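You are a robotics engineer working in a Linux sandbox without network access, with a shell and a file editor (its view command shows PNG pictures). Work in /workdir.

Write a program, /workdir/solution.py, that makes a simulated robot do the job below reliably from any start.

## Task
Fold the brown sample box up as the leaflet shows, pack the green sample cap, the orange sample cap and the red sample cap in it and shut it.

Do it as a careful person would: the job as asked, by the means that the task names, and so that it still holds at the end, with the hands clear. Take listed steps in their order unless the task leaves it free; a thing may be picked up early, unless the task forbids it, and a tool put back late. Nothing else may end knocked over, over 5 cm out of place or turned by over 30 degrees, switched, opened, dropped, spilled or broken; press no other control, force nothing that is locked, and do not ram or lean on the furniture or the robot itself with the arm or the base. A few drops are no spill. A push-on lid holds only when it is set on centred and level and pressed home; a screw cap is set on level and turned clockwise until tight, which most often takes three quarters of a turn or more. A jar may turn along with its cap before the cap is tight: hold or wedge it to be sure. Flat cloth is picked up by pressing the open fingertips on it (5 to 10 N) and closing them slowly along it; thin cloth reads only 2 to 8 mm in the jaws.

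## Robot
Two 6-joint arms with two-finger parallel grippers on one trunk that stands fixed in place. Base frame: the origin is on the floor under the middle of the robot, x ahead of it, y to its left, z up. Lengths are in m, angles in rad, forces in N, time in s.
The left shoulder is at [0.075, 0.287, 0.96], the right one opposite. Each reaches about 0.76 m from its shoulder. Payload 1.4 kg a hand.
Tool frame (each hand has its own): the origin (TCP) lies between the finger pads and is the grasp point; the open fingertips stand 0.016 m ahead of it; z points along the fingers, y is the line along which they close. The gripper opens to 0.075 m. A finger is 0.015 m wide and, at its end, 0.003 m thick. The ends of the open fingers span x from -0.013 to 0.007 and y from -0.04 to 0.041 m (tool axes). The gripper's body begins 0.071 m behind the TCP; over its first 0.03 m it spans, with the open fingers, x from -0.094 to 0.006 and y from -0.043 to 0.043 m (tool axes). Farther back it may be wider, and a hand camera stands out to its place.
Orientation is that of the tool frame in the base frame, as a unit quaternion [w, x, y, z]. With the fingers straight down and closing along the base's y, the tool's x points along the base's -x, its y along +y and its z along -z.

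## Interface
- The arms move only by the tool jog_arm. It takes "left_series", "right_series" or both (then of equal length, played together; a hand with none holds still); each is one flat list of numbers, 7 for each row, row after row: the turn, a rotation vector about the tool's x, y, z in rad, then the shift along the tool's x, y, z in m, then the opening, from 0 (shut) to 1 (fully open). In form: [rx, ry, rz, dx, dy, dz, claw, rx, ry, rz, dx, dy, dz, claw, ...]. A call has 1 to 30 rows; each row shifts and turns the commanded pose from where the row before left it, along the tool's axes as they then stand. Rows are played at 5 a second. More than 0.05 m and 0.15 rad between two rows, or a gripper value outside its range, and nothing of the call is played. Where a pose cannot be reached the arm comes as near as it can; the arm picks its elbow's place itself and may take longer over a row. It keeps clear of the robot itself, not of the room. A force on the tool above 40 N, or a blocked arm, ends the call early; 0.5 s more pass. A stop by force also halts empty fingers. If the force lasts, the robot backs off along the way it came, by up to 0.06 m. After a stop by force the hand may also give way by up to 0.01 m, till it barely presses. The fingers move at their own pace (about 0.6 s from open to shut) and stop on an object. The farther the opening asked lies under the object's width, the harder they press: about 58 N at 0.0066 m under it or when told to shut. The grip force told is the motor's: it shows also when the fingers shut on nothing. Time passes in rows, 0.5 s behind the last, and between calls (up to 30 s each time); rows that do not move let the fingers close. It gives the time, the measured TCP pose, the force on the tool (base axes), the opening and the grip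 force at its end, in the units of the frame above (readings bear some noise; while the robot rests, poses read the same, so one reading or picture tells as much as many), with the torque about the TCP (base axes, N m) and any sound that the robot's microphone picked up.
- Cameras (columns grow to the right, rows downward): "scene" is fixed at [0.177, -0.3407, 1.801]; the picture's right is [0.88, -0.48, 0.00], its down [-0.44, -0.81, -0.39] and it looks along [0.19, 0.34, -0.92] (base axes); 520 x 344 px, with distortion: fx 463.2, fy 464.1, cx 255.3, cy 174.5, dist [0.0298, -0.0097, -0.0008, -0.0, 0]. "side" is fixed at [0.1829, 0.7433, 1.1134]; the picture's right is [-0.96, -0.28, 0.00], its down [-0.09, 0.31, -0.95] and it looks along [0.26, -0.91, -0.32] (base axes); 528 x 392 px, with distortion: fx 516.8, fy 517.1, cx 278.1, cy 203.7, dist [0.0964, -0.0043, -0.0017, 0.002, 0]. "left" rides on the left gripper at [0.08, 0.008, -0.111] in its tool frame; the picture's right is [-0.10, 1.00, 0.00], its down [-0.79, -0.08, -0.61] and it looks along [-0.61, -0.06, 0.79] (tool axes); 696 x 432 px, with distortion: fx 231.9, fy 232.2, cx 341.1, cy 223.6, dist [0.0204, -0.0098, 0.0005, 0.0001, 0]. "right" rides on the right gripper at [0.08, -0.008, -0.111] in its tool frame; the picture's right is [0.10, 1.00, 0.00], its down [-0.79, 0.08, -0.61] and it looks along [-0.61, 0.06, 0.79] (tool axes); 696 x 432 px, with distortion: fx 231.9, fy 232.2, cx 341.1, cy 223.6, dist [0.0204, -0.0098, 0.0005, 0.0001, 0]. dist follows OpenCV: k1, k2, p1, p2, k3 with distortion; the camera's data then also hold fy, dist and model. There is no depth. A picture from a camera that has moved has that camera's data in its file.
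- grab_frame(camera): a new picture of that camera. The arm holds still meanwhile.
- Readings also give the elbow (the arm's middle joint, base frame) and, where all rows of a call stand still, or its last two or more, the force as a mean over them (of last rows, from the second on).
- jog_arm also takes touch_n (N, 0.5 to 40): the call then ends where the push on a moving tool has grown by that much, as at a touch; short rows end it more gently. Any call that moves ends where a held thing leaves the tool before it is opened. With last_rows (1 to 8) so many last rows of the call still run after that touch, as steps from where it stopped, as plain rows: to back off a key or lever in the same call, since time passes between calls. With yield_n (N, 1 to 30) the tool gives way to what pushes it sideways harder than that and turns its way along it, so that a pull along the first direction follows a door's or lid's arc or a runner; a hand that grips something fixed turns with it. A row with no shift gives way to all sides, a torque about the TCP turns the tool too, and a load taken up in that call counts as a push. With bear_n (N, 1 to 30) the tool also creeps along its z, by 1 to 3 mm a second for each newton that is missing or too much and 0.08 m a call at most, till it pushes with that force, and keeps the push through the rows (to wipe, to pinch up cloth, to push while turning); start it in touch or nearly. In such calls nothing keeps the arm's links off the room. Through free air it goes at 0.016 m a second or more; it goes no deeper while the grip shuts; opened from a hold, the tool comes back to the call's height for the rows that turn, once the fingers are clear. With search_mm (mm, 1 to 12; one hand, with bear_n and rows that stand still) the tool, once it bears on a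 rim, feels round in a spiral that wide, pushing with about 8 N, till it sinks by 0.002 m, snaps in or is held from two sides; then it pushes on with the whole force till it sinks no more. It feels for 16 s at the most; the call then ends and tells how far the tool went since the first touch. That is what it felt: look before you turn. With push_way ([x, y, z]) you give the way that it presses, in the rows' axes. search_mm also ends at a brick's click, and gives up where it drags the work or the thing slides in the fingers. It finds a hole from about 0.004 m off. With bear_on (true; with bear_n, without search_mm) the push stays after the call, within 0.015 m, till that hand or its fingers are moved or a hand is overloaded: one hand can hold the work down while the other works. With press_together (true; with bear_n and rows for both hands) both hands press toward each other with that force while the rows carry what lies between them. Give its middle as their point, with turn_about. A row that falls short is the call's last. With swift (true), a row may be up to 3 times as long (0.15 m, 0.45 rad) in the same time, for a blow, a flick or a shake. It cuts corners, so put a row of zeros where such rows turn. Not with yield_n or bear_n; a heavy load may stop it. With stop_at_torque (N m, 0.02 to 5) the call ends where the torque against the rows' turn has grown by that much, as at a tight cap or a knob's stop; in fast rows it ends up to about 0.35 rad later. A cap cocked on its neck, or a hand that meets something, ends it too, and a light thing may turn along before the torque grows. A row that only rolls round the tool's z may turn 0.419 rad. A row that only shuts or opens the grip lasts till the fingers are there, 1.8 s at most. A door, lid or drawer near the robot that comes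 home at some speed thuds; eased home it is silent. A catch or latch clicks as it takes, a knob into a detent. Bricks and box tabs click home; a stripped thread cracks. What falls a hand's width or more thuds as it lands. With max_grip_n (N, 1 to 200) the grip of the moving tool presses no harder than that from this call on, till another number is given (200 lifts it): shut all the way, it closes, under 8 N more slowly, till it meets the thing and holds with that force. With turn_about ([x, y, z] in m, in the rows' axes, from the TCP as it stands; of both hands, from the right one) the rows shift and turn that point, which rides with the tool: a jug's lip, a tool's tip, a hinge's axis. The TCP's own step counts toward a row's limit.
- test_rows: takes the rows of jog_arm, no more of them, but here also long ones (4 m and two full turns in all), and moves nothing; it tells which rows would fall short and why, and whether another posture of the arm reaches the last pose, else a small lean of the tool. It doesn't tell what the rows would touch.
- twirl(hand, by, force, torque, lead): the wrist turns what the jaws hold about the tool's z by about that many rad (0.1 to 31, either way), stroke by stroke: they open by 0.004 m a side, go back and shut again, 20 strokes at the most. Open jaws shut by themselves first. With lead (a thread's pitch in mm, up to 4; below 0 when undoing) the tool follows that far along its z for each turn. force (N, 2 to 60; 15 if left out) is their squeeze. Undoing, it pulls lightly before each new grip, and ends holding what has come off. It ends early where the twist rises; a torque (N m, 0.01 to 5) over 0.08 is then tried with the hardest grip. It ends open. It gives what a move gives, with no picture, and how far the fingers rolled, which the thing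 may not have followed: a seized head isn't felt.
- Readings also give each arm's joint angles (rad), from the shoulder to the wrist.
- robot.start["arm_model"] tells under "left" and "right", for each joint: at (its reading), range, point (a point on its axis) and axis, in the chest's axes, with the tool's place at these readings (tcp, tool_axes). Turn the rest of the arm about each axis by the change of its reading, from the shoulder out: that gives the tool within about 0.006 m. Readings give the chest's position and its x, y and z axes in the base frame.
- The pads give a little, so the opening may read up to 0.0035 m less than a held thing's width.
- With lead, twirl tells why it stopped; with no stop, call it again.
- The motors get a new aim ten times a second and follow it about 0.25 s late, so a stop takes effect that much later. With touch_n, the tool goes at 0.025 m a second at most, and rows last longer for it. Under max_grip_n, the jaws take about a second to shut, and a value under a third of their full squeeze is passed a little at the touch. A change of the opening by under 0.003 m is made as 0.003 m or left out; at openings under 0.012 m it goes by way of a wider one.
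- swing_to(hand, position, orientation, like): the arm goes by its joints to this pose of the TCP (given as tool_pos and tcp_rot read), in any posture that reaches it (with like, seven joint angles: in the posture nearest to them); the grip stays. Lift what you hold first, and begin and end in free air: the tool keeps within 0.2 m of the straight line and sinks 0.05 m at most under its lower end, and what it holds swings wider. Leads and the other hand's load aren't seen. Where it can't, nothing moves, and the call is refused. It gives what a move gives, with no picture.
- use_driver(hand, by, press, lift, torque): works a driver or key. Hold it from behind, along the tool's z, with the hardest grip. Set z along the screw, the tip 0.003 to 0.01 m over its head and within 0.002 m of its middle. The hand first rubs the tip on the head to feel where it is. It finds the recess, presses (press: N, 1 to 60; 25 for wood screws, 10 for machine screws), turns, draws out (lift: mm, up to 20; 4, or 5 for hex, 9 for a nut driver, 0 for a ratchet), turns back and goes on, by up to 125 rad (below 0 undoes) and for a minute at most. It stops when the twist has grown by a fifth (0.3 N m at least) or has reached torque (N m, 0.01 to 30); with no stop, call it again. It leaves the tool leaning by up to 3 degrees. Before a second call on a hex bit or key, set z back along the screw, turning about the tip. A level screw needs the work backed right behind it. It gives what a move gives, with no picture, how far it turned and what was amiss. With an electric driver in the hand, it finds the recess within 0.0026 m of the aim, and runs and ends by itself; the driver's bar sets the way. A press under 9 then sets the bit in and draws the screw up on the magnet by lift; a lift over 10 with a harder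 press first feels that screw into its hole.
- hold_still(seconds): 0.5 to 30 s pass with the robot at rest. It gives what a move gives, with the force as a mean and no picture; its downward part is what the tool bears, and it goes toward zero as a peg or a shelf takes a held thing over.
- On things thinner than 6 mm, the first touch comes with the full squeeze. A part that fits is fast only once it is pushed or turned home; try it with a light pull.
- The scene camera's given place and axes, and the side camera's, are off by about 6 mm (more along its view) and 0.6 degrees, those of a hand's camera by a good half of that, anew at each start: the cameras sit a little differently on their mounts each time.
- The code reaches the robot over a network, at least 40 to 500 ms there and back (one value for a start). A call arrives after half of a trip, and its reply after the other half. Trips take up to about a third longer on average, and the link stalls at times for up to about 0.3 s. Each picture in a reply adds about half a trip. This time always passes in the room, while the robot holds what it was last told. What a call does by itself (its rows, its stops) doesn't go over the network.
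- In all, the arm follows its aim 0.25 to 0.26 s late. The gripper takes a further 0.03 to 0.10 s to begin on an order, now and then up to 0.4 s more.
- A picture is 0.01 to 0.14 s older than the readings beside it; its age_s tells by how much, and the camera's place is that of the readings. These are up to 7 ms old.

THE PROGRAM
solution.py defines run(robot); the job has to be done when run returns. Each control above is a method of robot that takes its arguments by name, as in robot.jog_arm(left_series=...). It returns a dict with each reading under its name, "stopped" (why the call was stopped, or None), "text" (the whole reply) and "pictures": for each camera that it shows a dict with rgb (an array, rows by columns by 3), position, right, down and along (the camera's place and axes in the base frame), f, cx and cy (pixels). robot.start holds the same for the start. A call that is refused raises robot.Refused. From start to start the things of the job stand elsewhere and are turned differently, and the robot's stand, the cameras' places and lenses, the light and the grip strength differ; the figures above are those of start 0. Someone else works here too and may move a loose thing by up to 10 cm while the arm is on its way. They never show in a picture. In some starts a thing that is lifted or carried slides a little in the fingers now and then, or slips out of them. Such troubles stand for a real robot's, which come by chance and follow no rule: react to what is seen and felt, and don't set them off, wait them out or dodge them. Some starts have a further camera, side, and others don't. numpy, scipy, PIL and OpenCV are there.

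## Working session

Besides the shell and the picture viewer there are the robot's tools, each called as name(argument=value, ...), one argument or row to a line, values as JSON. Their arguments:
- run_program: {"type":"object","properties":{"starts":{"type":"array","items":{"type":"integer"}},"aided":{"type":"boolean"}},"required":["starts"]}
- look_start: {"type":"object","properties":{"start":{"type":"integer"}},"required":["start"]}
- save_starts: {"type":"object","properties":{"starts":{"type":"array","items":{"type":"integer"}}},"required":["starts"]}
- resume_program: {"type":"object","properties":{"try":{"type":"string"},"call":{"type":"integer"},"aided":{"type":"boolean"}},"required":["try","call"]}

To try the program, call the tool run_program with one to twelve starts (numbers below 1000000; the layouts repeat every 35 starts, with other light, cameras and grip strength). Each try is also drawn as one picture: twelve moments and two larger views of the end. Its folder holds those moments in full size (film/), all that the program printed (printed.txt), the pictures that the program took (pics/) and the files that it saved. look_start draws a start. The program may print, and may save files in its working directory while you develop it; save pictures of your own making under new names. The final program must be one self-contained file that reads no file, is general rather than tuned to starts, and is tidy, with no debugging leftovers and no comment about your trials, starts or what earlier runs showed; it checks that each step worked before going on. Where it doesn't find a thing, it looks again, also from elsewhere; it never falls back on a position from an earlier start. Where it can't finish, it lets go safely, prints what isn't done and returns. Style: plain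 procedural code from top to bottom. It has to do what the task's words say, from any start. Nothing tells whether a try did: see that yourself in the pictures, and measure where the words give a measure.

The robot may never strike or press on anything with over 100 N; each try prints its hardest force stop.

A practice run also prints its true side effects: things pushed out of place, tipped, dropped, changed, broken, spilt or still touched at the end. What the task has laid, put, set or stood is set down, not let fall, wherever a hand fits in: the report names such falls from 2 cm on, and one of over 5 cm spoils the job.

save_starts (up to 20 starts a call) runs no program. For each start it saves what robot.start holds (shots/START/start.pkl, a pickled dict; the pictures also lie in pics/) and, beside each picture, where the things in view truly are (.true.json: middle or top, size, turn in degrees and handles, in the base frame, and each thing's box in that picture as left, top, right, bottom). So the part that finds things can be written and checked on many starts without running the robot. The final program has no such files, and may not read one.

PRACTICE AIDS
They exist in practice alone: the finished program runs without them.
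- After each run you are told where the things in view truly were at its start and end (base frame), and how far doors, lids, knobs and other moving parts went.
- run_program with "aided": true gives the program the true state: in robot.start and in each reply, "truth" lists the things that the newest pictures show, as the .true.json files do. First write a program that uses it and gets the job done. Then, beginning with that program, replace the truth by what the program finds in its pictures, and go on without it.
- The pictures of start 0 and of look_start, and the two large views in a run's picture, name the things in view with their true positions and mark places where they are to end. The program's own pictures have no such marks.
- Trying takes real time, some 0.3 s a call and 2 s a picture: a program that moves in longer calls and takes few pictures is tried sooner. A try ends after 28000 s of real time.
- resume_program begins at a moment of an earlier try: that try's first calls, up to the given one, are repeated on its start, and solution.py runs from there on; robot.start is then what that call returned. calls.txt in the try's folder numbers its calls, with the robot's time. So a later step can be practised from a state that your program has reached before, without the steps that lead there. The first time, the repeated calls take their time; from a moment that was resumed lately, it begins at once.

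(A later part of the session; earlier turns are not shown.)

run_program(
  starts=[38,36,46,51,55,77,78,72,49,67,47,63],
  aided=true,
)

```text
start 38: the program ran to its end; ended at 1660 s after 772 calls; force stops 0; side effects: none; picture: runs/067_start38/film.png
truly, at the start (base frame, m): brown sample box middle [0.353, 0.03, 0.741], turned -91.0 degrees; sample cap middle [0.325, 0.279, 0.753], turned 3.0 degrees; brown sample box inside top [0.354, 0.03, 0.743], turned -91.0 degrees; sample cap middle [0.22, -0.245, 0.753], turned -51.0 degrees; sample cap middle [0.368, -0.28, 0.753], turned -111.0 degrees; brown sample box left side middle [0.355, 0.152, 0.741], turned to 0.0 degrees (shut 90.0, open 0.0); brown sample box right front ear middle [0.261, -0.09, 0.741], turned to 0.0 degrees (shut 90.0, open 0.0); brown sample box right side middle [0.35, -0.093, 0.741], turned to 0.0 degrees (shut 90.0, open 0.0); brown sample box left front ear middle [0.266, 0.153, 0.741], turned to 0.0 degrees (shut 90.0, open 0.0); brown sample box front wall middle [0.265, 0.031, 0.741], turned to -0.0 degrees (shut 90.0, open 0.0); brown sample box wall top middle [0.242, 0.032, 0.741], turned to -0.0 degrees (shut 90.0, open 0.0); brown sample box inner wall middle [0.218, 0.032, 0.741], turned to 0.0 degrees (shut 90.0, open 0.0); brown sample box left back ear middle [0.442, 0.15, 0.741], turned to 0.0 degrees (shut 90.0, open 0.0); brown sample box right back ear middle [0.437, -0.094, 0.741], turned to 0.0 degrees (shut 90.0, open 0.0); brown sample box back wall middle [0.44, 0.028, 0.741], turned to -0.0 degrees (shut 90.0, open 0.0); brown sample box left lid wing middle [0.527, 0.138, 0.741], turned to 0.0 degrees (shut 90.0, open 0.0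)
truly, at the end (base frame, m): brown sample box middle [0.373, -0.115, 0.741], turned 7.0 degrees; sample cap middle [0.314, -0.133, 0.756], turned -20.0 degrees; brown sample box inside top [0.373, -0.113, 0.743], turned 7.0 degrees; sample cap middle [0.369, -0.089, 0.756], turned 16.0 degrees; sample cap middle [0.43, -0.117, 0.756], turned -120.0 degrees; brown sample box left front ear middle [0.306, -0.187, 0.762], turned to 89.5 degrees (shut 90.0, open 0.0); brown sample box wall top middle [0.381, -0.178, 0.783], turned to 88.9 degrees (shut 90.0, open 0.0); brown sample box front wall middle [0.381, -0.181, 0.762], turned to 89.3 degrees (shut 90.0, open 0.0); brown sample box inner wall middle [0.38, -0.174, 0.763], turned to 90.1 degrees (shut 90.0, open 0.0); brown sample box lid flap middle [0.38, -0.169, 0.76], turned to 83.5 degrees (shut 90.0, open 0.0); brown sample box left side middle [0.272, -0.127, 0.762], turned to 90.1 degrees (shut 90.0, open 0.0); brown sample box left lid wing middle [0.276, -0.122, 0.764], turned to 88.8 degrees (shut 90.0, open 0.0); brown sample box lid middle [0.372, -0.108, 0.779], turned to 96.0 degrees (shut 90.0, open 0.0); brown sample box right front ear middle [0.456, -0.168, 0.762], turned to 89.5 degrees (shut 90.0, open 0.0); brown sample box left back ear middle [0.287, -0.061, 0.762], turned to 89.3 degrees (shut 90.0, open 0.0); brown sample box back wall middle [0.364, -0.048, 0.762], turned to 87.1 degrees (shut 90.0, open 0.0)
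truly, parts that move: brown sample box left side turns from 90 (shut) to 0 (open) degrees: 0 at the start, 0 to 148.6 on the way, 90.1 at the end; brown sample box right front ear turns from 90 (shut) to 0 (open) degrees: 0 at the start, -28.2 to 146.1 on the way, 89.5 at the end; brown sample box right side turns from 90 (shut) to 0 (open) degrees: 0 at the start, 0 to 148.3 on the way, 89.8 at the end; brown sample box left front ear turns from 90 (shut) to 0 (open) degrees: 0 at the start, -29.6 to 145.7 on the way, 89.5 at the end; brown sample box front wall turns from 90 (shut) to 0 (open) degrees: -0 at the start, -0.2 to 90.6 on the way, 89.3 at the end; brown sample box wall top turns from 90 (shut) to 0 (open) degrees: -0 at the start, -0.1 to 98.6 on the way, 88.9 at the end; brown sample box inner wall turns from 90 (shut) to 0 (open) degrees: 0 at the start, -2.7 to 111.8 on the way, 90.1 at the end; brown sample box left back ear turns from 90 (shut) to 0 (open) degrees: 0 at the start, -30.3 to 144.7 on the way, 89.3 at the end
red cap: it isn't where it was
The box is folded, packed and shut.

start 36: the program ran to its end; ended at 1124 s after 587 calls; force stops 0; side effects: none; picture: runs/067_start36/film.png
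truly, at the start (base frame, m): brown sample box middle [0.289, -0.057, 0.741], turned -52.0 degrees; sample cap middle [0.25, 0.273, 0.753], turned -121.0 degrees; brown sample box inside top [0.29, -0.056, 0.743], turned -52.0 degrees; sample cap middle [0.534, -0.185, 0.753], turned -130.0 degrees; sample cap middle [0.391, -0.27, 0.753], turned 176.0 degrees; brown sample box right front ear middle [0.294, -0.207, 0.741], turned to 0.0 degrees (shut 90.0, open 0.0); brown sample box left side middle [0.214, 0.039, 0.741], turned to 0.0 degrees (shut 90.0, open 0.0); brown sample box left back ear middle [0.282, 0.093, 0.741], turned to 0.0 degrees (shut 90.0, open 0.0); brown sample box right side middle [0.364, -0.153, 0.741], turned to 0.0 degrees (shut 90.0, open 0.0); brown sample box back wall middle [0.358, -0.003, 0.741], turned to -0.0 degrees (shut 90.0, open 0.0); brown sample box left front ear middle [0.144, -0.016, 0.741], turned to -0.0 degrees (shut 90.0, open 0.0); brown sample box left lid wing middle [0.355, 0.138, 0.741], turned to 0.0 degrees (shut 90.0, open 0.0); brown sample box front wall middle [0.22, -0.111, 0.741], turned to -0.0 degrees (shut 90.0, open 0.0); brown sample box lid middle [0.422, 0.048, 0.741], turned to -0.0 degrees (shut 90.0, open 0.0); brown sample box wall top middle [0.202, -0.125, 0.741], turned to -0.0 degrees (shut 90.0, open 0.0); brown sample box inner wall middle [0.183, -0.14, 0.741], turned to -0.0 degrees (shut 90.0, open 0.0)
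truly, at the end (base frame, m): brown sample box middle [0.366, -0.065, 0.741], turned 10.0 degrees; sample cap middle [0.307, -0.089, 0.756], turned -157.0 degrees; brown sample box inside top [0.366, -0.063, 0.743], turned 10.0 degrees; sample cap middle [0.363, -0.041, 0.756], turned -123.0 degrees; sample cap middle [0.424, -0.065, 0.756], turned -177.0 degrees; brown sample box left front ear middle [0.303, -0.141, 0.762], turned to 89.5 degrees (shut 90.0, open 0.0); brown sample box wall top middle [0.377, -0.127, 0.783], turned to 87.9 degrees (shut 90.0, open 0.0); brown sample box front wall middle [0.378, -0.131, 0.762], turned to 89.3 degrees (shut 90.0, open 0.0); brown sample box inner wall middle [0.377, -0.124, 0.763], turned to 91.1 degrees (shut 90.0, open 0.0); brown sample box lid flap middle [0.376, -0.119, 0.76], turned to 83.5 degrees (shut 90.0, open 0.0); brown sample box left side middle [0.266, -0.083, 0.762], turned to 90.0 degrees (shut 90.0, open 0.0); brown sample box left lid wing middle [0.27, -0.077, 0.764], turned to 89.3 degrees (shut 90.0, open 0.0); brown sample box right front ear middle [0.452, -0.114, 0.762], turned to 89.5 degrees (shut 90.0, open 0.0); brown sample box lid middle [0.365, -0.058, 0.779], turned to 95.9 degrees (shut 90.0, open 0.0); brown sample box left back ear middle [0.278, -0.016, 0.762], turned to 89.3 degrees (shut 90.0, open 0.0); brown sample box back wall middle [0.354, 0.002, 0.762], turned to 87.1 degrees (shut 90.0, open 0.0)
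truly, parts that move: brown sample box right front ear turns from 90 (shut) to 0 (open) degrees: 0 at the start, -29.4 to 145 on the way, 89.5 at the end; brown sample box left side turns from 90 (shut) to 0 (open) degrees: 0 at the start, 0 to 148.8 on the way, 90 at the end; brown sample box left back ear turns from 90 (shut) to 0 (open) degrees: 0 at the start, -31.1 to 145.2 on the way, 89.3 at the end; brown sample box right side turns from 90 (shut) to 0 (open) degrees: 0 at the start, -0.1 to 148.6 on the way, 89.7 at the end; brown sample box back wall turns from 90 (shut) to 0 (open) degrees: -0 at the start, -0.4 to 90.7 on the way, 87.1 at the end; brown sample box left front ear turns from 90 (shut) to 0 (open) degrees: -0 at the start, -30.4 to 146.4 on the way, 89.5 at the end; brown sample box left lid wing turns from 90 (shut) to 0 (open) degrees: 0 at the start, -0.8 to 151.6 on the way, 89.3 at the end; brown sample box front wall turns from 90 (shut) to 0 (open) degrees: -0 at the start, -0.3 to 90.7 on the way, 89.3 at the end
The box is folded, packed and shut.

start 46: the program ran to its end; ended at 1140 s after 594 calls; force stops 0; side effects: none; picture: runs/067_start46/film.png
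truly, at the start (base frame, m): brown sample box middle [0.487, -0.045, 0.741], turned 73.0 degrees; sample cap middle [0.377, 0.207, 0.753], turned 176.0 degrees; brown sample box inside top [0.486, -0.045, 0.743], turned 73.0 degrees; sample cap middle [0.349, -0.268, 0.753], turned 5.0 degrees; sample cap middle [0.463, -0.367, 0.753], turned 152.0 degrees; brown sample box lid flap middle [0.251, 0.025, 0.741], turned to 0.0 degrees (shut 90.0, open 0.0); brown sample box lid middle [0.325, 0.003, 0.741], turned to -0.0 degrees (shut 90.0, open 0.0); brown sample box right lid wing middle [0.355, 0.111, 0.741], turned to 0.0 degrees (shut 90.0, open 0.0); brown sample box back wall middle [0.404, -0.02, 0.741], turned to -0.0 degrees (shut 90.0, open 0.0); brown sample box left lid wing middle [0.291, -0.104, 0.741], turned to 0.0 degrees (shut 90.0, open 0.0); brown sample box right back ear middle [0.439, 0.096, 0.741], turned to 0.0 degrees (shut 90.0, open 0.0); brown sample box left back ear middle [0.37, -0.137, 0.741], turned to 0.0 degrees (shut 90.0, open 0.0); brown sample box left side middle [0.452, -0.162, 0.741], turned to 0.0 degrees (shut 90.0, open 0.0); brown sample box right side middle [0.522, 0.072, 0.741], turned to 0.0 degrees (shut 90.0, open 0.0); brown sample box left front ear middle [0.538, -0.188, 0.741], turned to 0.0 degrees (shut 90.0, open 0.0); brown sample box front wall middle [0.571, -0.07, 0.741], turned to -0.0 degrees (shut 90.0, open 0.0)
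truly, at the end (base frame, m): brown sample box middle [0.356, -0.062, 0.741], turned 6.0 degrees; sample cap middle [0.296, -0.08, 0.756], turned -164.0 degrees; brown sample box inside top [0.356, -0.06, 0.743], turned 6.0 degrees; sample cap middle [0.352, -0.039, 0.756], turned 13.0 degrees; sample cap middle [0.409, -0.071, 0.756], turned 159.0 degrees; brown sample box left front ear middle [0.288, -0.133, 0.762], turned to 89.5 degrees (shut 90.0, open 0.0); brown sample box wall top middle [0.363, -0.125, 0.782], turned to 91.4 degrees (shut 90.0, open 0.0); brown sample box front wall middle [0.364, -0.128, 0.762], turned to 89.3 degrees (shut 90.0, open 0.0); brown sample box inner wall middle [0.363, -0.121, 0.762], turned to 87.6 degrees (shut 90.0, open 0.0); brown sample box lid flap middle [0.362, -0.117, 0.76], turned to 83.5 degrees (shut 90.0, open 0.0); brown sample box left side middle [0.255, -0.073, 0.762], turned to 90.4 degrees (shut 90.0, open 0.0); brown sample box left lid wing middle [0.259, -0.067, 0.764], turned to 89.1 degrees (shut 90.0, open 0.0); brown sample box right front ear middle [0.439, -0.117, 0.762], turned to 89.5 degrees (shut 90.0, open 0.0); brown sample box back wall middle [0.349, 0.005, 0.762], turned to 87.1 degrees (shut 90.0, open 0.0); brown sample box lid middle [0.355, -0.055, 0.779], turned to 95.9 degrees (shut 90.0, open 0.0); brown sample box left back ear middle [0.272, -0.008, 0.762], turned to 89.3 degrees (shut 90.0, open 0.0)
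truly, parts that move: brown sample box lid flap turns from 90 (shut) to 0 (open) degrees: 0 at the start, -7.6 to 101.5 on the way, 83.5 at the end; brown sample box lid turns from 90 (shut) to 0 (open) degrees: -0 at the start, -2.4 to 96 on the way, 95.9 at the end; brown sample box right lid wing turns from 90 (shut) to 0 (open) degrees: 0 at the start, 0 to 152 on the way, 88.8 at the end; brown sample box back wall turns from 90 (shut) to 0 (open) degrees: -0 at the start, -0.5 to 90.7 on the way, 87.1 at the end; brown sample box left lid wing turns from 90 (shut) to 0 (open) degrees: 0 at the start, -0.5 to 152.9 on the way, 89.1 at the end; brown sample box right back ear turns from 90 (shut) to 0 (open) degrees: 0 at the start, -27.9 to 144.8 on the way, 89.3 at the end; brown sample box left back ear turns from 90 (shut) to 0 (open) degrees: 0 at the start, -30.1 to 144.6 on the way, 89.3 at the end; brown sample box left side turns from 90 (shut) to 0 (open) degrees: 0 at the start, 0 to 148.6 on the way, 90.4 at the end
The box is folded, packed and shut.

start 51: the program ran to its end; ended at 1356 s after 714 calls; force stops 0; side effects: none; picture: runs/067_start51/film.png
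truly, at the start (base frame, m): brown sample box middle [0.333, 0.033, 0.741], turned -74.0 degrees; sample cap middle [0.317, 0.256, 0.753], turned -152.0 degrees; brown sample box inside top [0.335, 0.033, 0.743], turned -74.0 degrees; sample cap middle [0.251, -0.234, 0.753], turned 56.0 degrees; sample cap middle [0.422, -0.25, 0.753], turned 58.0 degrees; brown sample box right side middle [0.367, -0.085, 0.741], turned to 0.0 degrees (shut 90.0, open 0.0); brown sample box right front ear middle [0.282, -0.109, 0.741], turned to 0.0 degrees (shut 90.0, open 0.0); brown sample box right back ear middle [0.45, -0.06, 0.741], turned to 0.0 degrees (shut 90.0, open 0.0); brown sample box left side middle [0.299, 0.15, 0.741], turned to 0.0 degrees (shut 90.0, open 0.0); brown sample box left front ear middle [0.213, 0.125, 0.741], turned to 0.0 degrees (shut 90.0, open 0.0); brown sample box left back ear middle [0.382, 0.174, 0.741], turned to 0.0 degrees (shut 90.0, open 0.0); brown sample box front wall middle [0.249, 0.008, 0.741], turned to -0.0 degrees (shut 90.0, open 0.0); brown sample box back wall middle [0.417, 0.057, 0.741], turned to -0.0 degrees (shut 90.0, open 0.0); brown sample box wall top middle [0.226, 0.001, 0.741], turned to -0.0 degrees (shut 90.0, open 0.0); brown sample box inner wall middle [0.204, -0.005, 0.741], turned to 0.0 degrees (shut 90.0, open 0.0); brown sample box right lid wing middle [0.529, -0.027, 0.741], turned to 0.0 degrees (shut 90.0, open 0.0)
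truly, at the end (base frame, m): brown sample box middle [0.349, -0.114, 0.741], turned 6.0 degrees; sample cap middle [0.289, -0.132, 0.756], turned 174.0 degrees; brown sample box inside top [0.349, -0.112, 0.743], turned 6.0 degrees; sample cap middle [0.35, -0.088, 0.756], turned 92.0 degrees; sample cap middle [0.412, -0.118, 0.756], turned 63.0 degrees; brown sample box left front ear middle [0.28, -0.185, 0.762], turned to 89.5 degrees (shut 90.0, open 0.0); brown sample box wall top middle [0.356, -0.177, 0.782], turned to 91.2 degrees (shut 90.0, open 0.0); brown sample box front wall middle [0.356, -0.18, 0.762], turned to 89.3 degrees (shut 90.0, open 0.0); brown sample box inner wall middle [0.355, -0.173, 0.762], turned to 87.8 degrees (shut 90.0, open 0.0); brown sample box lid flap middle [0.355, -0.168, 0.76], turned to 83.5 degrees (shut 90.0, open 0.0); brown sample box left side middle [0.248, -0.125, 0.762], turned to 89.9 degrees (shut 90.0, open 0.0); brown sample box left lid wing middle [0.251, -0.119, 0.764], turned to 88.6 degrees (shut 90.0, open 0.0); brown sample box lid middle [0.348, -0.107, 0.779], turned to 95.9 degrees (shut 90.0, open 0.0); brown sample box right front ear middle [0.431, -0.168, 0.762], turned to 89.5 degrees (shut 90.0, open 0.0); brown sample box left back ear middle [0.264, -0.059, 0.762], turned to 89.3 degrees (shut 90.0, open 0.0); brown sample box right lid wing middle [0.445, -0.098, 0.764], turned to 88.7 degrees (shut 90.0, open 0.0)
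truly, parts that move: brown sample box right side turns from 90 (shut) to 0 (open) degrees: 0 at the start, -0.1 to 148.3 on the way, 89.8 at the end; brown sample box right front ear turns from 90 (shut) to 0 (open) degrees: 0 at the start, -28.1 to 146.7 on the way, 89.5 at the end; brown sample box right back ear turns from 90 (shut) to 0 (open) degrees: 0 at the start, -28.8 to 146 on the way, 89.3 at the end; brown sample box left side turns from 90 (shut) to 0 (open) degrees: 0 at the start, 0 to 148.4 on the way, 89.9 at the end; brown sample box left front ear turns from 90 (shut) to 0 (open) degrees: 0 at the start, -28.7 to 146.7 on the way, 89.5 at the end; brown sample box left back ear turns from 90 (shut) to 0 (open) degrees: 0 at the start, -29.3 to 144.4 on the way, 89.3 at the end; brown sample box front wall turns from 90 (shut) to 0 (open) degrees: -0 at the start, -0.2 to 90.6 on the way, 89.3 at the end; brown sample box back wall turns from 90 (shut) to 0 (open) degrees: -0 at the start, -0.5 to 90.7 on the way, 87.1 at the end
green cap: it doesn't get down to its place
The box is folded, packed and shut.

start 55: the program ran to its end; ended at 721 s after 397 calls; force stops 0; side effects: first off green was dropped, not set down; sample cap was let fall 72 cm into its place; picture: runs/067_start55/film.png
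truly, at the start (base frame, m): brown sample box middle [0.435, -0.051, 0.741], turned 120.0 degrees; sample cap middle [0.5, 0.202, 0.753], turned 120.0 degrees; brown sample box inside top [0.434, -0.052, 0.743], turned 120.0 degrees; sample cap middle [0.601, -0.26, 0.753], turned 109.0 degrees; sample cap middle [0.436, -0.303, 0.753], turned -11.0 degrees; brown sample box left lid wing middle [0.342, -0.234, 0.741], turned to 0.0 degrees (shut 90.0, open 0.0); brown sample box right side middle [0.375, 0.055, 0.741], turned to 0.0 degrees (shut 90.0, open 0.0); brown sample box left back ear middle [0.421, -0.2, 0.741], turned to 0.0 degrees (shut 90.0, open 0.0); brown sample box lid middle [0.288, -0.135, 0.741], turned to -0.0 degrees (shut 90.0, open 0.0); brown sample box right back ear middle [0.3, 0.012, 0.741], turned to 0.0 degrees (shut 90.0, open 0.0); brown sample box back wall middle [0.36, -0.095, 0.741], turned to -0.0 degrees (shut 90.0, open 0.0); brown sample box lid flap middle [0.221, -0.174, 0.741], turned to -0.0 degrees (shut 90.0, open 0.0); brown sample box right front ear middle [0.452, 0.099, 0.741], turned to 0.0 degrees (shut 90.0, open 0.0); brown sample box left side middle [0.496, -0.157, 0.741], turned to 0.0 degrees (shut 90.0, open 0.0); brown sample box right lid wing middle [0.231, -0.039, 0.741], turned to 0.0 degrees (shut 90.0, open 0.0); brown sample box front wall middle [0.511, -0.008, 0.741], turned to -0.0 degrees (shut 90.0, open 0.0)
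truly, at the end (base frame, m): brown sample box middle [0.426, -0.056, 0.742], turned 7.0 degrees; sample cap middle [0.293, -0.097, 0.029], turned 115.0 degrees; brown sample box inside top [0.426, -0.054, 0.743], turned 7.0 degrees; sample cap middle [0.601, -0.26, 0.753], turned 109.0 degrees; sample cap middle [0.439, -0.414, 0.753], turned -11.0 degrees; brown sample box lid flap middle [0.394, 0.189, 0.742], turned to -0.0 degrees (shut 90.0, open 0.0); brown sample box left front ear middle [0.359, -0.129, 0.762], turned to 89.5 degrees (shut 90.0, open 0.0); brown sample box left lid wing middle [0.292, 0.1, 0.742], turned to 0.1 degrees (shut 90.0, open 0.0); leaflet middle [0.604, 0.5, 0.873], turned -90.0 degrees; brown sample box wall top middle [0.434, -0.119, 0.783], turned to 90.1 degrees (shut 90.0, open 0.0); brown sample box left side middle [0.325, -0.069, 0.762], turned to 89.0 degrees (shut 90.0, open 0.0); brown sample box front wall middle [0.435, -0.122, 0.762], turned to 89.3 degrees (shut 90.0, open 0.0); brown sample box lid middle [0.404, 0.112, 0.742], turned to -0.0 degrees (shut 90.0, open 0.0); brown sample box inner wall middle [0.434, -0.115, 0.762], turned to 88.9 degrees (shut 90.0, open 0.0)
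truly, parts that move: brown sample box left lid wing turns from 90 (shut) to 0 (open) degrees: 0 at the start, 0 to 0.2 on the way, 0.1 at the end; brown sample box right side turns from 90 (shut) to 0 (open) degrees: 0 at the start, -0.1 to 148.5 on the way, 89 at the end; brown sample box left back ear turns from 90 (shut) to 0 (open) degrees: 0 at the start, -29.3 to 145.8 on the way, 85 at the end; brown sample box lid turns from 90 (shut) to 0 (open) degrees: -0 at the start, -0.6 to 0.1 on the way, -0 at the end; brown sample box right back ear turns from 90 (shut) to 0 (open) degrees: 0 at the start, -29.7 to 146.5 on the way, 86.2 at the end; brown sample box back wall turns from 90 (shut) to 0 (open) degrees: -0 at the start, -0.6 to 1.4 on the way, 0 at the end; brown sample box lid flap turns from 90 (shut) to 0 (open) degrees: -0 at the start, -0 to -0 on the way, -0 at the end; brown sample box right front ear turns from 90 (shut) to 0 (open) degrees: 0 at the start, -29 to 146.2 on the way, 89.5 at the end
green cap: it isn't where it was
Stopped: the green cap isn't to be seen. Not done: the back wall, the wings and the flap, packing the caps, shutting the lid.

start 77: the program ran to its end; ended at 1679 s after 726 calls; force stops 0; side effects: none; picture: runs/067_start77/film.png
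truly, at the start (base frame, m): brown sample box middle [0.503, 0.077, 0.741], turned -170.0 degrees; sample cap middle [0.505, 0.373, 0.753], turned 50.0 degrees; brown sample box inside top [0.503, 0.075, 0.743], turned -170.0 degrees; sample cap middle [0.359, -0.161, 0.753], turned 61.0 degrees; sample cap middle [0.453, -0.267, 0.753], turned 53.0 degrees; brown sample box right back ear middle [0.397, -0.029, 0.741], turned to 0.0 degrees (shut 90.0, open 0.0); brown sample box right lid wing middle [0.421, -0.111, 0.741], turned to 0.0 degrees (shut 90.0, open 0.0); brown sample box right side middle [0.382, 0.057, 0.741], turned to 0.0 degrees (shut 90.0, open 0.0); brown sample box right front ear middle [0.368, 0.144, 0.741], turned to -0.0 degrees (shut 90.0, open 0.0); brown sample box back wall middle [0.517, -0.009, 0.741], turned to -0.0 degrees (shut 90.0, open 0.0); brown sample box lid middle [0.531, -0.09, 0.741], turned to -0.0 degrees (shut 90.0, open 0.0); brown sample box wall top middle [0.484, 0.186, 0.741], turned to -0.0 degrees (shut 90.0, open 0.0); brown sample box inner wall middle [0.481, 0.21, 0.741], turned to 0.0 degrees (shut 90.0, open 0.0); brown sample box front wall middle [0.488, 0.163, 0.741], turned to -0.0 degrees (shut 90.0, open 0.0); brown sample box lid flap middle [0.544, -0.167, 0.741], turned to 0.0 degrees (shut 90.0, open 0.0); brown sample box left lid wing middle [0.642, -0.074, 0.741], turned to 0.0 degrees (shut 90.0, open 0.0)
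truly, at the end (base frame, m): brown sample box middle [0.415, -0.014, 0.741], turned 7.0 degrees; sample cap middle [0.357, -0.032, 0.756], turned 104.0 degrees; brown sample box inside top [0.415, -0.012, 0.743], turned 7.0 degrees; sample cap middle [0.408, 0.011, 0.756], turned 91.0 degrees; sample cap middle [0.473, -0.019, 0.756], turned 59.0 degrees; brown sample box left front ear middle [0.348, -0.086, 0.762], turned to 89.5 degrees (shut 90.0, open 0.0); brown sample box left back ear middle [0.331, 0.04, 0.762], turned to 89.3 degrees (shut 90.0, open 0.0); brown sample box back wall middle [0.408, 0.053, 0.762], turned to 87.1 degrees (shut 90.0, open 0.0); brown sample box wall top middle [0.423, -0.077, 0.783], turned to 85.4 degrees (shut 90.0, open 0.0); brown sample box front wall middle [0.423, -0.08, 0.762], turned to 89.3 degrees (shut 90.0, open 0.0); brown sample box inner wall middle [0.422, -0.073, 0.763], turned to 93.6 degrees (shut 90.0, open 0.0); brown sample box lid flap middle [0.422, -0.069, 0.76], turned to 83.5 degrees (shut 90.0, open 0.0); brown sample box left side middle [0.315, -0.026, 0.762], turned to 90.5 degrees (shut 90.0, open 0.0); brown sample box left lid wing middle [0.318, -0.02, 0.764], turned to 89.3 degrees (shut 90.0, open 0.0); brown sample box right back ear middle [0.486, 0.058, 0.762], turned to 89.3 degrees (shut 90.0, open 0.0); brown sample box lid middle [0.415, -0.007, 0.779], turned to 95.9 degrees (shut 90.0, open 0.0)
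truly, parts that move: brown sample box right back ear turns from 90 (shut) to 0 (open) degrees: 0 at the start, -32.8 to 145.6 on the way, 89.3 at the end; brown sample box right lid wing turns from 90 (shut) to 0 (open) degrees: 0 at the start, -0.6 to 153.3 on the way, 90 at the end; brown sample box right side turns from 90 (shut) to 0 (open) degrees: 0 at the start, -0.1 to 149.2 on the way, 89.7 at the end; brown sample box right front ear turns from 90 (shut) to 0 (open) degrees: -0 at the start, -32.2 to 144.7 on the way, 89.5 at the end; brown sample box back wall turns from 90 (shut) to 0 (open) degrees: -0 at the start, -0.4 to 90.7 on the way, 87.1 at the end; brown sample box lid turns from 90 (shut) to 0 (open) degrees: -0 at the start, -0.9 to 95.9 on the way, 95.9 at the end; brown sample box wall top turns from 90 (shut) to 0 (open) degrees: -0 at the start, -0.1 to 98.6 on the way, 85.4 at the end; brown sample box inner wall turns from 90 (shut) to 0 (open) degrees: 0 at the start, -2.4 to 109.8 on the way, 93.6 at the end
orange cap: the right hand isn't holding the cap, or holds card with it
red cap: it doesn't get down to its place
red cap: the fingers don't get down beside it
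red cap: the fingers don't get down beside it
The box is folded, packed and shut.

start 78: the program ran to its end; ended at 1257 s after 585 calls; force stops 0; side effects: none; picture: runs/067_start78/film.png
truly, at the start (base frame, m): brown sample box middle [0.392, 0.092, 0.741], turned 159.0 degrees; sample cap middle [0.242, 0.33, 0.753], turned -109.0 degrees; brown sample box inside top [0.391, 0.091, 0.743], turned 159.0 degrees; sample cap middle [0.516, -0.111, 0.753], turned 103.0 degrees; sample cap middle [0.38, -0.232, 0.753], turned -111.0 degrees; brown sample box lid middle [0.33, -0.065, 0.741], turned to -0.0 degrees (shut 90.0, open 0.0); brown sample box lid flap middle [0.302, -0.137, 0.741], turned to 0.0 degrees (shut 90.0, open 0.0); brown sample box back wall middle [0.36, 0.011, 0.741], turned to -0.0 degrees (shut 90.0, open 0.0); brown sample box left lid wing middle [0.433, -0.109, 0.741], turned to 0.0 degrees (shut 90.0, open 0.0); brown sample box right lid wing middle [0.225, -0.026, 0.741], turned to 0.0 degrees (shut 90.0, open 0.0); brown sample box right side middle [0.278, 0.137, 0.741], turned to 0.0 degrees (shut 90.0, open 0.0); brown sample box right front ear middle [0.311, 0.22, 0.741], turned to -0.0 degrees (shut 90.0, open 0.0); brown sample box left back ear middle [0.474, -0.033, 0.741], turned to 0.0 degrees (shut 90.0, open 0.0); brown sample box right back ear middle [0.247, 0.056, 0.741], turned to 0.0 degrees (shut 90.0, open 0.0); brown sample box front wall middle [0.424, 0.174, 0.741], turned to -0.0 degrees (shut 90.0, open 0.0); brown sample box wall top middle [0.433, 0.196, 0.741], turned to -0.0 degrees (shut 90.0, open 0.0)
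truly, at the end (base frame, m): brown sample box middle [0.359, -0.066, 0.741], turned 9.0 degrees; sample cap middle [0.301, -0.088, 0.756], turned -148.0 degrees; brown sample box inside top [0.359, -0.064, 0.743], turned 9.0 degrees; sample cap middle [0.356, -0.043, 0.756], turned 110.0 degrees; sample cap middle [0.416, -0.068, 0.756], turned -104.0 degrees; brown sample box left front ear middle [0.294, -0.14, 0.762], turned to 89.5 degrees (shut 90.0, open 0.0); brown sample box wall top middle [0.369, -0.129, 0.782], turned to 94.0 degrees (shut 90.0, open 0.0); brown sample box front wall middle [0.369, -0.132, 0.762], turned to 89.3 degrees (shut 90.0, open 0.0); brown sample box inner wall middle [0.368, -0.125, 0.762], turned to 85.0 degrees (shut 90.0, open 0.0); brown sample box lid flap middle [0.367, -0.12, 0.76], turned to 83.4 degrees (shut 90.0, open 0.0); brown sample box left side middle [0.259, -0.082, 0.762], turned to 90.1 degrees (shut 90.0, open 0.0); brown sample box left lid wing middle [0.262, -0.076, 0.764], turned to 88.5 degrees (shut 90.0, open 0.0); brown sample box right front ear middle [0.444, -0.117, 0.762], turned to 89.5 degrees (shut 90.0, open 0.0); brown sample box lid middle [0.358, -0.059, 0.779], turned to 95.9 degrees (shut 90.0, open 0.0); brown sample box left back ear middle [0.272, -0.015, 0.762], turned to 89.3 degrees (shut 90.0, open 0.0); brown sample box back wall middle [0.348, 0.001, 0.762], turned to 87.1 degrees (shut 90.0, open 0.0)
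truly, parts that move: brown sample box lid turns from 90 (shut) to 0 (open) degrees: -0 at the start, -2.2 to 96 on the way, 95.9 at the end; brown sample box lid flap turns from 90 (shut) to 0 (open) degrees: 0 at the start, -10.9 to 102.1 on the way, 83.4 at the end; brown sample box back wall turns from 90 (shut) to 0 (open) degrees: -0 at the start, -0.3 to 90.7 on the way, 87.1 at the end; brown sample box left lid wing turns from 90 (shut) to 0 (open) degrees: 0 at the start, -0.8 to 151.3 on the way, 88.5 at the end; brown sample box right lid wing turns from 90 (shut) to 0 (open) degrees: 0 at the start, -0.8 to 154 on the way, 89.5 at the end; brown sample box right side turns from 90 (shut) to 0 (open) degrees: 0 at the start, 0 to 148.6 on the way, 89.8 at the end; brown sample box right front ear turns from 90 (shut) to 0 (open) degrees: -0 at the start, -29.8 to 145.2 on the way, 89.5 at the end; brown sample box left back ear turns from 90 (shut) to 0 (open) degrees: 0 at the start, -32 to 145.4 on the way, 89.3 at the end
The box is folded, packed and shut.

start 72: the program ran to its end; ended at 1168 s after 628 calls; force stops 0; side effects: none; picture: runs/067_start72/film.png
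truly, at the start (base frame, m): brown sample box middle [0.377, -0.04, 0.741], turned -166.0 degrees; sample cap middle [0.368, 0.231, 0.753], turned 111.0 degrees; brown sample box inside top [0.377, -0.042, 0.743], turned -166.0 degrees; sample cap middle [0.272, -0.4, 0.753], turned 124.0 degrees; sample cap middle [0.415, -0.38, 0.753], turned 139.0 degrees; brown sample box right front ear middle [0.237, 0.017, 0.741], turned to -0.0 degrees (shut 90.0, open 0.0); brown sample box inner wall middle [0.344, 0.09, 0.741], turned to 0.0 degrees (shut 90.0, open 0.0); brown sample box wall top middle [0.35, 0.068, 0.741], turned to -0.0 degrees (shut 90.0, open 0.0); brown sample box front wall middle [0.356, 0.044, 0.741], turned to -0.0 degrees (shut 90.0, open 0.0); brown sample box right side middle [0.258, -0.069, 0.741], turned to 0.0 degrees (shut 90.0, open 0.0); brown sample box right lid wing middle [0.309, -0.234, 0.741], turned to 0.0 degrees (shut 90.0, open 0.0); brown sample box right back ear middle [0.279, -0.153, 0.741], turned to 0.0 degrees (shut 90.0, open 0.0); brown sample box lid middle [0.417, -0.205, 0.741], turned to -0.0 degrees (shut 90.0, open 0.0); brown sample box lid flap middle [0.435, -0.28, 0.741], turned to 0.0 degrees (shut 90.0, open 0.0); brown sample box left front ear middle [0.474, 0.075, 0.741], turned to -0.0 degrees (shut 90.0, open 0.0); brown sample box back wall middle [0.397, -0.125, 0.741], turned to -0.0 degrees (shut 90.0, open 0.0)
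truly, at the end (base frame, m): brown sample box middle [0.366, -0.064, 0.741], turned 7.0 degrees; sample cap middle [0.307, -0.084, 0.756], turned 90.0 degrees; brown sample box inside top [0.366, -0.062, 0.743], turned 7.0 degrees; sample cap middle [0.368, -0.038, 0.756], turned 119.0 degrees; sample cap middle [0.426, -0.066, 0.756], turned 148.0 degrees; brown sample box wall top middle [0.374, -0.127, 0.783], turned to 87.0 degrees (shut 90.0, open 0.0); brown sample box left front ear middle [0.299, -0.137, 0.762], turned to 89.5 degrees (shut 90.0, open 0.0); brown sample box front wall middle [0.375, -0.13, 0.762], turned to 89.3 degrees (shut 90.0, open 0.0); brown sample box inner wall middle [0.374, -0.123, 0.763], turned to 92.0 degrees (shut 90.0, open 0.0); brown sample box lid flap middle [0.373, -0.119, 0.76], turned to 83.8 degrees (shut 90.0, open 0.0); brown sample box lid middle [0.365, -0.057, 0.779], turned to 95.6 degrees (shut 90.0, open 0.0); brown sample box left lid wing middle [0.269, -0.071, 0.764], turned to 89.0 degrees (shut 90.0, open 0.0); brown sample box left side middle [0.265, -0.077, 0.762], turned to 90.0 degrees (shut 90.0, open 0.0); brown sample box back wall middle [0.357, 0.003, 0.762], turned to 87.3 degrees (shut 90.0, open 0.0); brown sample box left back ear middle [0.28, -0.011, 0.762], turned to 89.3 degrees (shut 90.0, open 0.0); brown sample box right front ear middle [0.449, -0.117, 0.762], turned to 89.5 degrees (shut 90.0, open 0.0)
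truly, parts that move: brown sample box right front ear turns from 90 (shut) to 0 (open) degrees: -0 at the start, -27.8 to 144.5 on the way, 89.5 at the end; brown sample box inner wall turns from 90 (shut) to 0 (open) degrees: 0 at the start, -2.5 to 110 on the way, 92 at the end; brown sample box wall top turns from 90 (shut) to 0 (open) degrees: -0 at the start, -0.1 to 98.6 on the way, 87 at the end; brown sample box front wall turns from 90 (shut) to 0 (open) degrees: -0 at the start, -1.1 to 90.7 on the way, 89.3 at the end; brown sample box right side turns from 90 (shut) to 0 (open) degrees: 0 at the start, 0 to 148.1 on the way, 89.7 at the end; brown sample box right lid wing turns from 90 (shut) to 0 (open) degrees: 0 at the start, 0 to 151.1 on the way, 89.1 at the end; brown sample box right back ear turns from 90 (shut) to 0 (open) degrees: 0 at the start, -27.9 to 145.9 on the way, 89.3 at the end; brown sample box lid turns from 90 (shut) to 0 (open) degrees: -0 at the start, -2.2 to 95.6 on the way, 95.6 at the end
Stopped: the box can't be made out in the pictures. Not done: shutting the lid.

start 49: the program ran to its end; ended at 1225 s after 566 calls; force stops 2, the hardest at 44 N; side effects: sample cap was let fall 3 cm into its place; picture: runs/067_start49/film.png
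truly, at the start (base frame, m): brown sample box middle [0.343, -0.08, 0.741], turned -110.0 degrees; sample cap middle [0.443, 0.119, 0.753], turned 42.0 degrees; brown sample box inside top [0.345, -0.08, 0.743], turned -110.0 degrees; sample cap middle [0.273, -0.288, 0.753], turned -27.0 degrees; sample cap middle [0.459, -0.352, 0.753], turned 77.0 degrees; brown sample box left front ear middle [0.301, 0.065, 0.741], turned to 0.0 degrees (shut 90.0, open 0.0); brown sample box wall top middle [0.238, -0.042, 0.741], turned to -0.0 degrees (shut 90.0, open 0.0); brown sample box front wall middle [0.261, -0.05, 0.741], turned to -0.0 degrees (shut 90.0, open 0.0); brown sample box inner wall middle [0.216, -0.034, 0.741], turned to 0.0 degrees (shut 90.0, open 0.0); brown sample box right back ear middle [0.383, -0.224, 0.741], turned to 0.0 degrees (shut 90.0, open 0.0); brown sample box right side middle [0.302, -0.195, 0.741], turned to 0.0 degrees (shut 90.0, open 0.0); brown sample box left side middle [0.384, 0.035, 0.741], turned to 0.0 degrees (shut 90.0, open 0.0); brown sample box right lid wing middle [0.467, -0.244, 0.741], turned to 0.0 degrees (shut 90.0, open 0.0); brown sample box right front ear middle [0.218, -0.165, 0.741], turned to 0.0 degrees (shut 90.0, open 0.0); brown sample box back wall middle [0.425, -0.109, 0.741], turned to -0.0 degrees (shut 90.0, open 0.0); brown sample box left back ear middle [0.466, 0.006, 0.741], turned to 0.0 degrees (shut 90.0, open 0.0)
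truly, at the end (base frame, m): brown sample box middle [0.413, -0.301, 0.741], turned 3.0 degrees; sample cap middle [0.278, -0.301, 0.753], turned 155.0 degrees; brown sample box inside top [0.413, -0.299, 0.743], turned 3.0 degrees; sample cap middle [0.545, -0.381, 0.753], turned -26.0 degrees; sample cap middle [0.426, -0.928, 0.013], turned -63.0 degrees; brown sample box left side middle [0.312, -0.306, 0.762], turned to 91.9 degrees (shut 90.0, open 0.0); brown sample box left back ear middle [0.331, -0.235, 0.761], turned to 74.4 degrees (shut 90.0, open 0.0); brown sample box left front ear middle [0.341, -0.368, 0.761], turned to 89.5 degrees (shut 90.0, open 0.0); brown sample box wall top middle [0.416, -0.364, 0.783], turned to 90.6 degrees (shut 90.0, open 0.0); brown sample box inner wall middle [0.416, -0.36, 0.762], turned to 88.4 degrees (shut 90.0, open 0.0); brown sample box front wall middle [0.416, -0.368, 0.762], turned to 89.3 degrees (shut 90.0, open 0.0); brown sample box back wall middle [0.409, -0.214, 0.742], turned to 0.0 degrees (shut 90.0, open 0.0); brown sample box left lid wing middle [0.292, -0.135, 0.742], turned to 1.3 degrees (shut 90.0, open 0.0); brown sample box right back ear middle [0.487, -0.232, 0.761], turned to 86.3 degrees (shut 90.0, open 0.0); brown sample box lid middle [0.405, -0.132, 0.742], turned to -0.0 degrees (shut 90.0, open 0.0); brown sample box right front ear middle [0.491, -0.36, 0.761], turned to 89.5 degrees (shut 90.0, open 0.0)
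truly, parts that move: brown sample box left front ear turns from 90 (shut) to 0 (open) degrees: 0 at the start, -30.1 to 144.8 on the way, 89.5 at the end; brown sample box wall top turns from 90 (shut) to 0 (open) degrees: -0 at the start, -0.1 to 98.5 on the way, 90.6 at the end; brown sample box front wall turns from 90 (shut) to 0 (open) degrees: -0 at the start, -0.3 to 90.6 on the way, 89.3 at the end; brown sample box inner wall turns from 90 (shut) to 0 (open) degrees: 0 at the start, -2.4 to 109.6 on the way, 88.4 at the end; brown sample box right back ear turns from 90 (shut) to 0 (open) degrees: 0 at the start, -33 to 146.9 on the way, 86.3 at the end; brown sample box right side turns from 90 (shut) to 0 (open) degrees: 0 at the start, 0 to 149.2 on the way, 91.9 at the end; brown sample box left side turns from 90 (shut) to 0 (open) degrees: 0 at the start, -0.1 to 148.7 on the way, 91.9 at the end; brown sample box right lid wing turns from 90 (shut) to 0 (open) degrees: 0 at the start, 0 to 0.5 on the way, 0.4 at the end
fold the left side: the right hand isn't holding the card
green cap: it doesn't get down to its place
green cap: the fingers don't get down beside it
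green cap: the right hand isn't holding the cap, or holds card with it
green cap: the right hand isn't holding the cap, or holds card with it
green cap: the right hand isn't holding the cap, or holds card with it
green cap: it doesn't get down to its place
green cap: a move was cut short (stopped in row 6 (right hand): the force on the tool passed its limit at 44 N (the readings are from after the stop); the commanded pose is now the measured one)
green cap: the fingers don't get down beside it
green cap: the fingers don't get down beside it
Stopped: couldn't move the green cap. Not done: the back wall, the wings and the flap, packing the caps, shutting the lid.

start 67: the program ran to its end; ended at 1628 s after 728 calls; force stops 0; side effects: none; picture: runs/067_start67/film.png
truly, at the start (base frame, m): brown sample box middle [0.472, -0.092, 0.741], turned -117.0 degrees; sample cap middle [0.396, 0.18, 0.753], turned -112.0 degrees; brown sample box inside top [0.473, -0.093, 0.743], turned -117.0 degrees; sample cap middle [0.414, -0.33, 0.753], turned -93.0 degrees; sample cap middle [0.542, -0.34, 0.753], turned 120.0 degrees; brown sample box inner wall middle [0.352, -0.031, 0.741], turned to 0.0 degrees (shut 90.0, open 0.0); brown sample box wall top middle [0.372, -0.042, 0.741], turned to -0.0 degrees (shut 90.0, open 0.0); brown sample box front wall middle [0.394, -0.053, 0.741], turned to -0.0 degrees (shut 90.0, open 0.0); brown sample box left front ear middle [0.447, 0.057, 0.741], turned to 0.0 degrees (shut 90.0, open 0.0); brown sample box right front ear middle [0.337, -0.161, 0.741], turned to 0.0 degrees (shut 90.0, open 0.0); brown sample box left side middle [0.527, 0.017, 0.741], turned to 0.0 degrees (shut 90.0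, open 0.0); brown sample box right side middle [0.416, -0.201, 0.741], turned to 0.0 degrees (shut 90.0, open 0.0); brown sample box back wall middle [0.549, -0.132, 0.741], turned to -0.0 degrees (shut 90.0, open 0.0); brown sample box left back ear middle [0.604, -0.023, 0.741], turned to 0.0 degrees (shut 90.0, open 0.0); brown sample box right back ear middle [0.494, -0.24, 0.741], turned to 0.0 degrees (shut 90.0, open 0.0)
truly, at the end (base frame, m): brown sample box middle [0.412, -0.061, 0.741], turned 8.0 degrees; sample cap middle [0.351, -0.081, 0.756], turned -120.0 degrees; brown sample box inside top [0.411, -0.059, 0.743], turned 8.0 degrees; sample cap middle [0.408, -0.038, 0.756], turned -85.0 degrees; sample cap middle [0.469, -0.063, 0.756], turned 129.0 degrees; brown sample box left front ear middle [0.345, -0.134, 0.762], turned to 89.5 degrees (shut 90.0, open 0.0); brown sample box wall top middle [0.42, -0.124, 0.783], turned to 88.0 degrees (shut 90.0, open 0.0); brown sample box front wall middle [0.42, -0.127, 0.762], turned to 89.3 degrees (shut 90.0, open 0.0); brown sample box inner wall middle [0.419, -0.12, 0.763], turned to 91.0 degrees (shut 90.0, open 0.0); brown sample box left side middle [0.311, -0.074, 0.762], turned to 90.0 degrees (shut 90.0, open 0.0); brown sample box lid flap middle [0.419, -0.116, 0.76], turned to 83.5 degrees (shut 90.0, open 0.0); brown sample box left lid wing middle [0.314, -0.068, 0.764], turned to 88.7 degrees (shut 90.0, open 0.0); brown sample box lid middle [0.411, -0.054, 0.779], turned to 95.9 degrees (shut 90.0, open 0.0); brown sample box left back ear middle [0.326, -0.008, 0.762], turned to 89.3 degrees (shut 90.0, open 0.0); brown sample box right front ear middle [0.495, -0.114, 0.762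], turned to 89.5 degrees (shut 90.0, open 0.0); brown sample box back wall middle [0.403, 0.006, 0.762], turned to 87.1 degrees (shut 90.0, open 0.0)
truly, parts that move: brown sample box inner wall turns from 90 (shut) to 0 (open) degrees: 0 at the start, -1.8 to 108.6 on the way, 91 at the end; brown sample box wall top turns from 90 (shut) to 0 (open) degrees: -0 at the start, -0.1 to 98.6 on the way, 88 at the end; brown sample box front wall turns from 90 (shut) to 0 (open) degrees: -0 at the start, -0.2 to 90.7 on the way, 89.3 at the end; brown sample box left front ear turns from 90 (shut) to 0 (open) degrees: 0 at the start, -29.9 to 146.9 on the way, 89.5 at the end; brown sample box right front ear turns from 90 (shut) to 0 (open) degrees: 0 at the start, -33.1 to 145.9 on the way, 89.5 at the end; brown sample box left side turns from 90 (shut) to 0 (open) degrees: 0 at the start, -0.1 to 148.6 on the way, 90 at the end; brown sample box right side turns from 90 (shut) to 0 (open) degrees: 0 at the start, -0.1 to 149.4 on the way, 89.8 at the end; brown sample box back wall turns from 90 (shut) to 0 (open) degrees: -0 at the start, -0.5 to 90.7 on the way, 87.1 at the end
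green cap: it doesn't get down to its place
green cap: the right hand isn't holding the cap, or holds card with it
green cap: the fingers don't get down beside it
The box is folded, packed and shut.

start 47: the program ran to its end; ended at 1224 s after 634 calls; force stops 0; side effects: none; picture: runs/067_start47/film.png
truly, at the start (base frame, m): brown sample box middle [0.417, 0.11, 0.741], turned -107.0 degrees; sample cap middle [0.418, 0.438, 0.753], turned -21.0 degrees; brown sample box inside top [0.419, 0.109, 0.743], turned -107.0 degrees; sample cap middle [0.362, -0.093, 0.753], turned 27.0 degrees; sample cap middle [0.46, -0.112, 0.753], turned -33.0 degrees; brown sample box right front ear middle [0.296, 0.02, 0.741], turned to 0.0 degrees (shut 90.0, open 0.0); brown sample box right side middle [0.381, -0.007, 0.741], turned to 0.0 degrees (shut 90.0, open 0.0); brown sample box inner wall middle [0.289, 0.15, 0.741], turned to 0.0 degrees (shut 90.0, open 0.0); brown sample box wall top middle [0.311, 0.143, 0.741], turned to -0.0 degrees (shut 90.0, open 0.0); brown sample box front wall middle [0.334, 0.136, 0.741], turned to -0.0 degrees (shut 90.0, open 0.0); brown sample box right back ear middle [0.464, -0.032, 0.741], turned to 0.0 degrees (shut 90.0, open 0.0); brown sample box left front ear middle [0.368, 0.252, 0.741], turned to 0.0 degrees (shut 90.0, open 0.0); brown sample box left side middle [0.453, 0.226, 0.741], turned to 0.0 degrees (shut 90.0, open 0.0); brown sample box back wall middle [0.5, 0.084, 0.741], turned to -0.0 degrees (shut 90.0, open 0.0); brown sample box right lid wing middle [0.548, -0.049, 0.741], turned to 0.0 degrees (shut 90.0, open 0.0); brown sample box left back ear middle [0.536,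 0.2, 0.741], turned to 0.0 degrees (shut 90.0, open 0.0)
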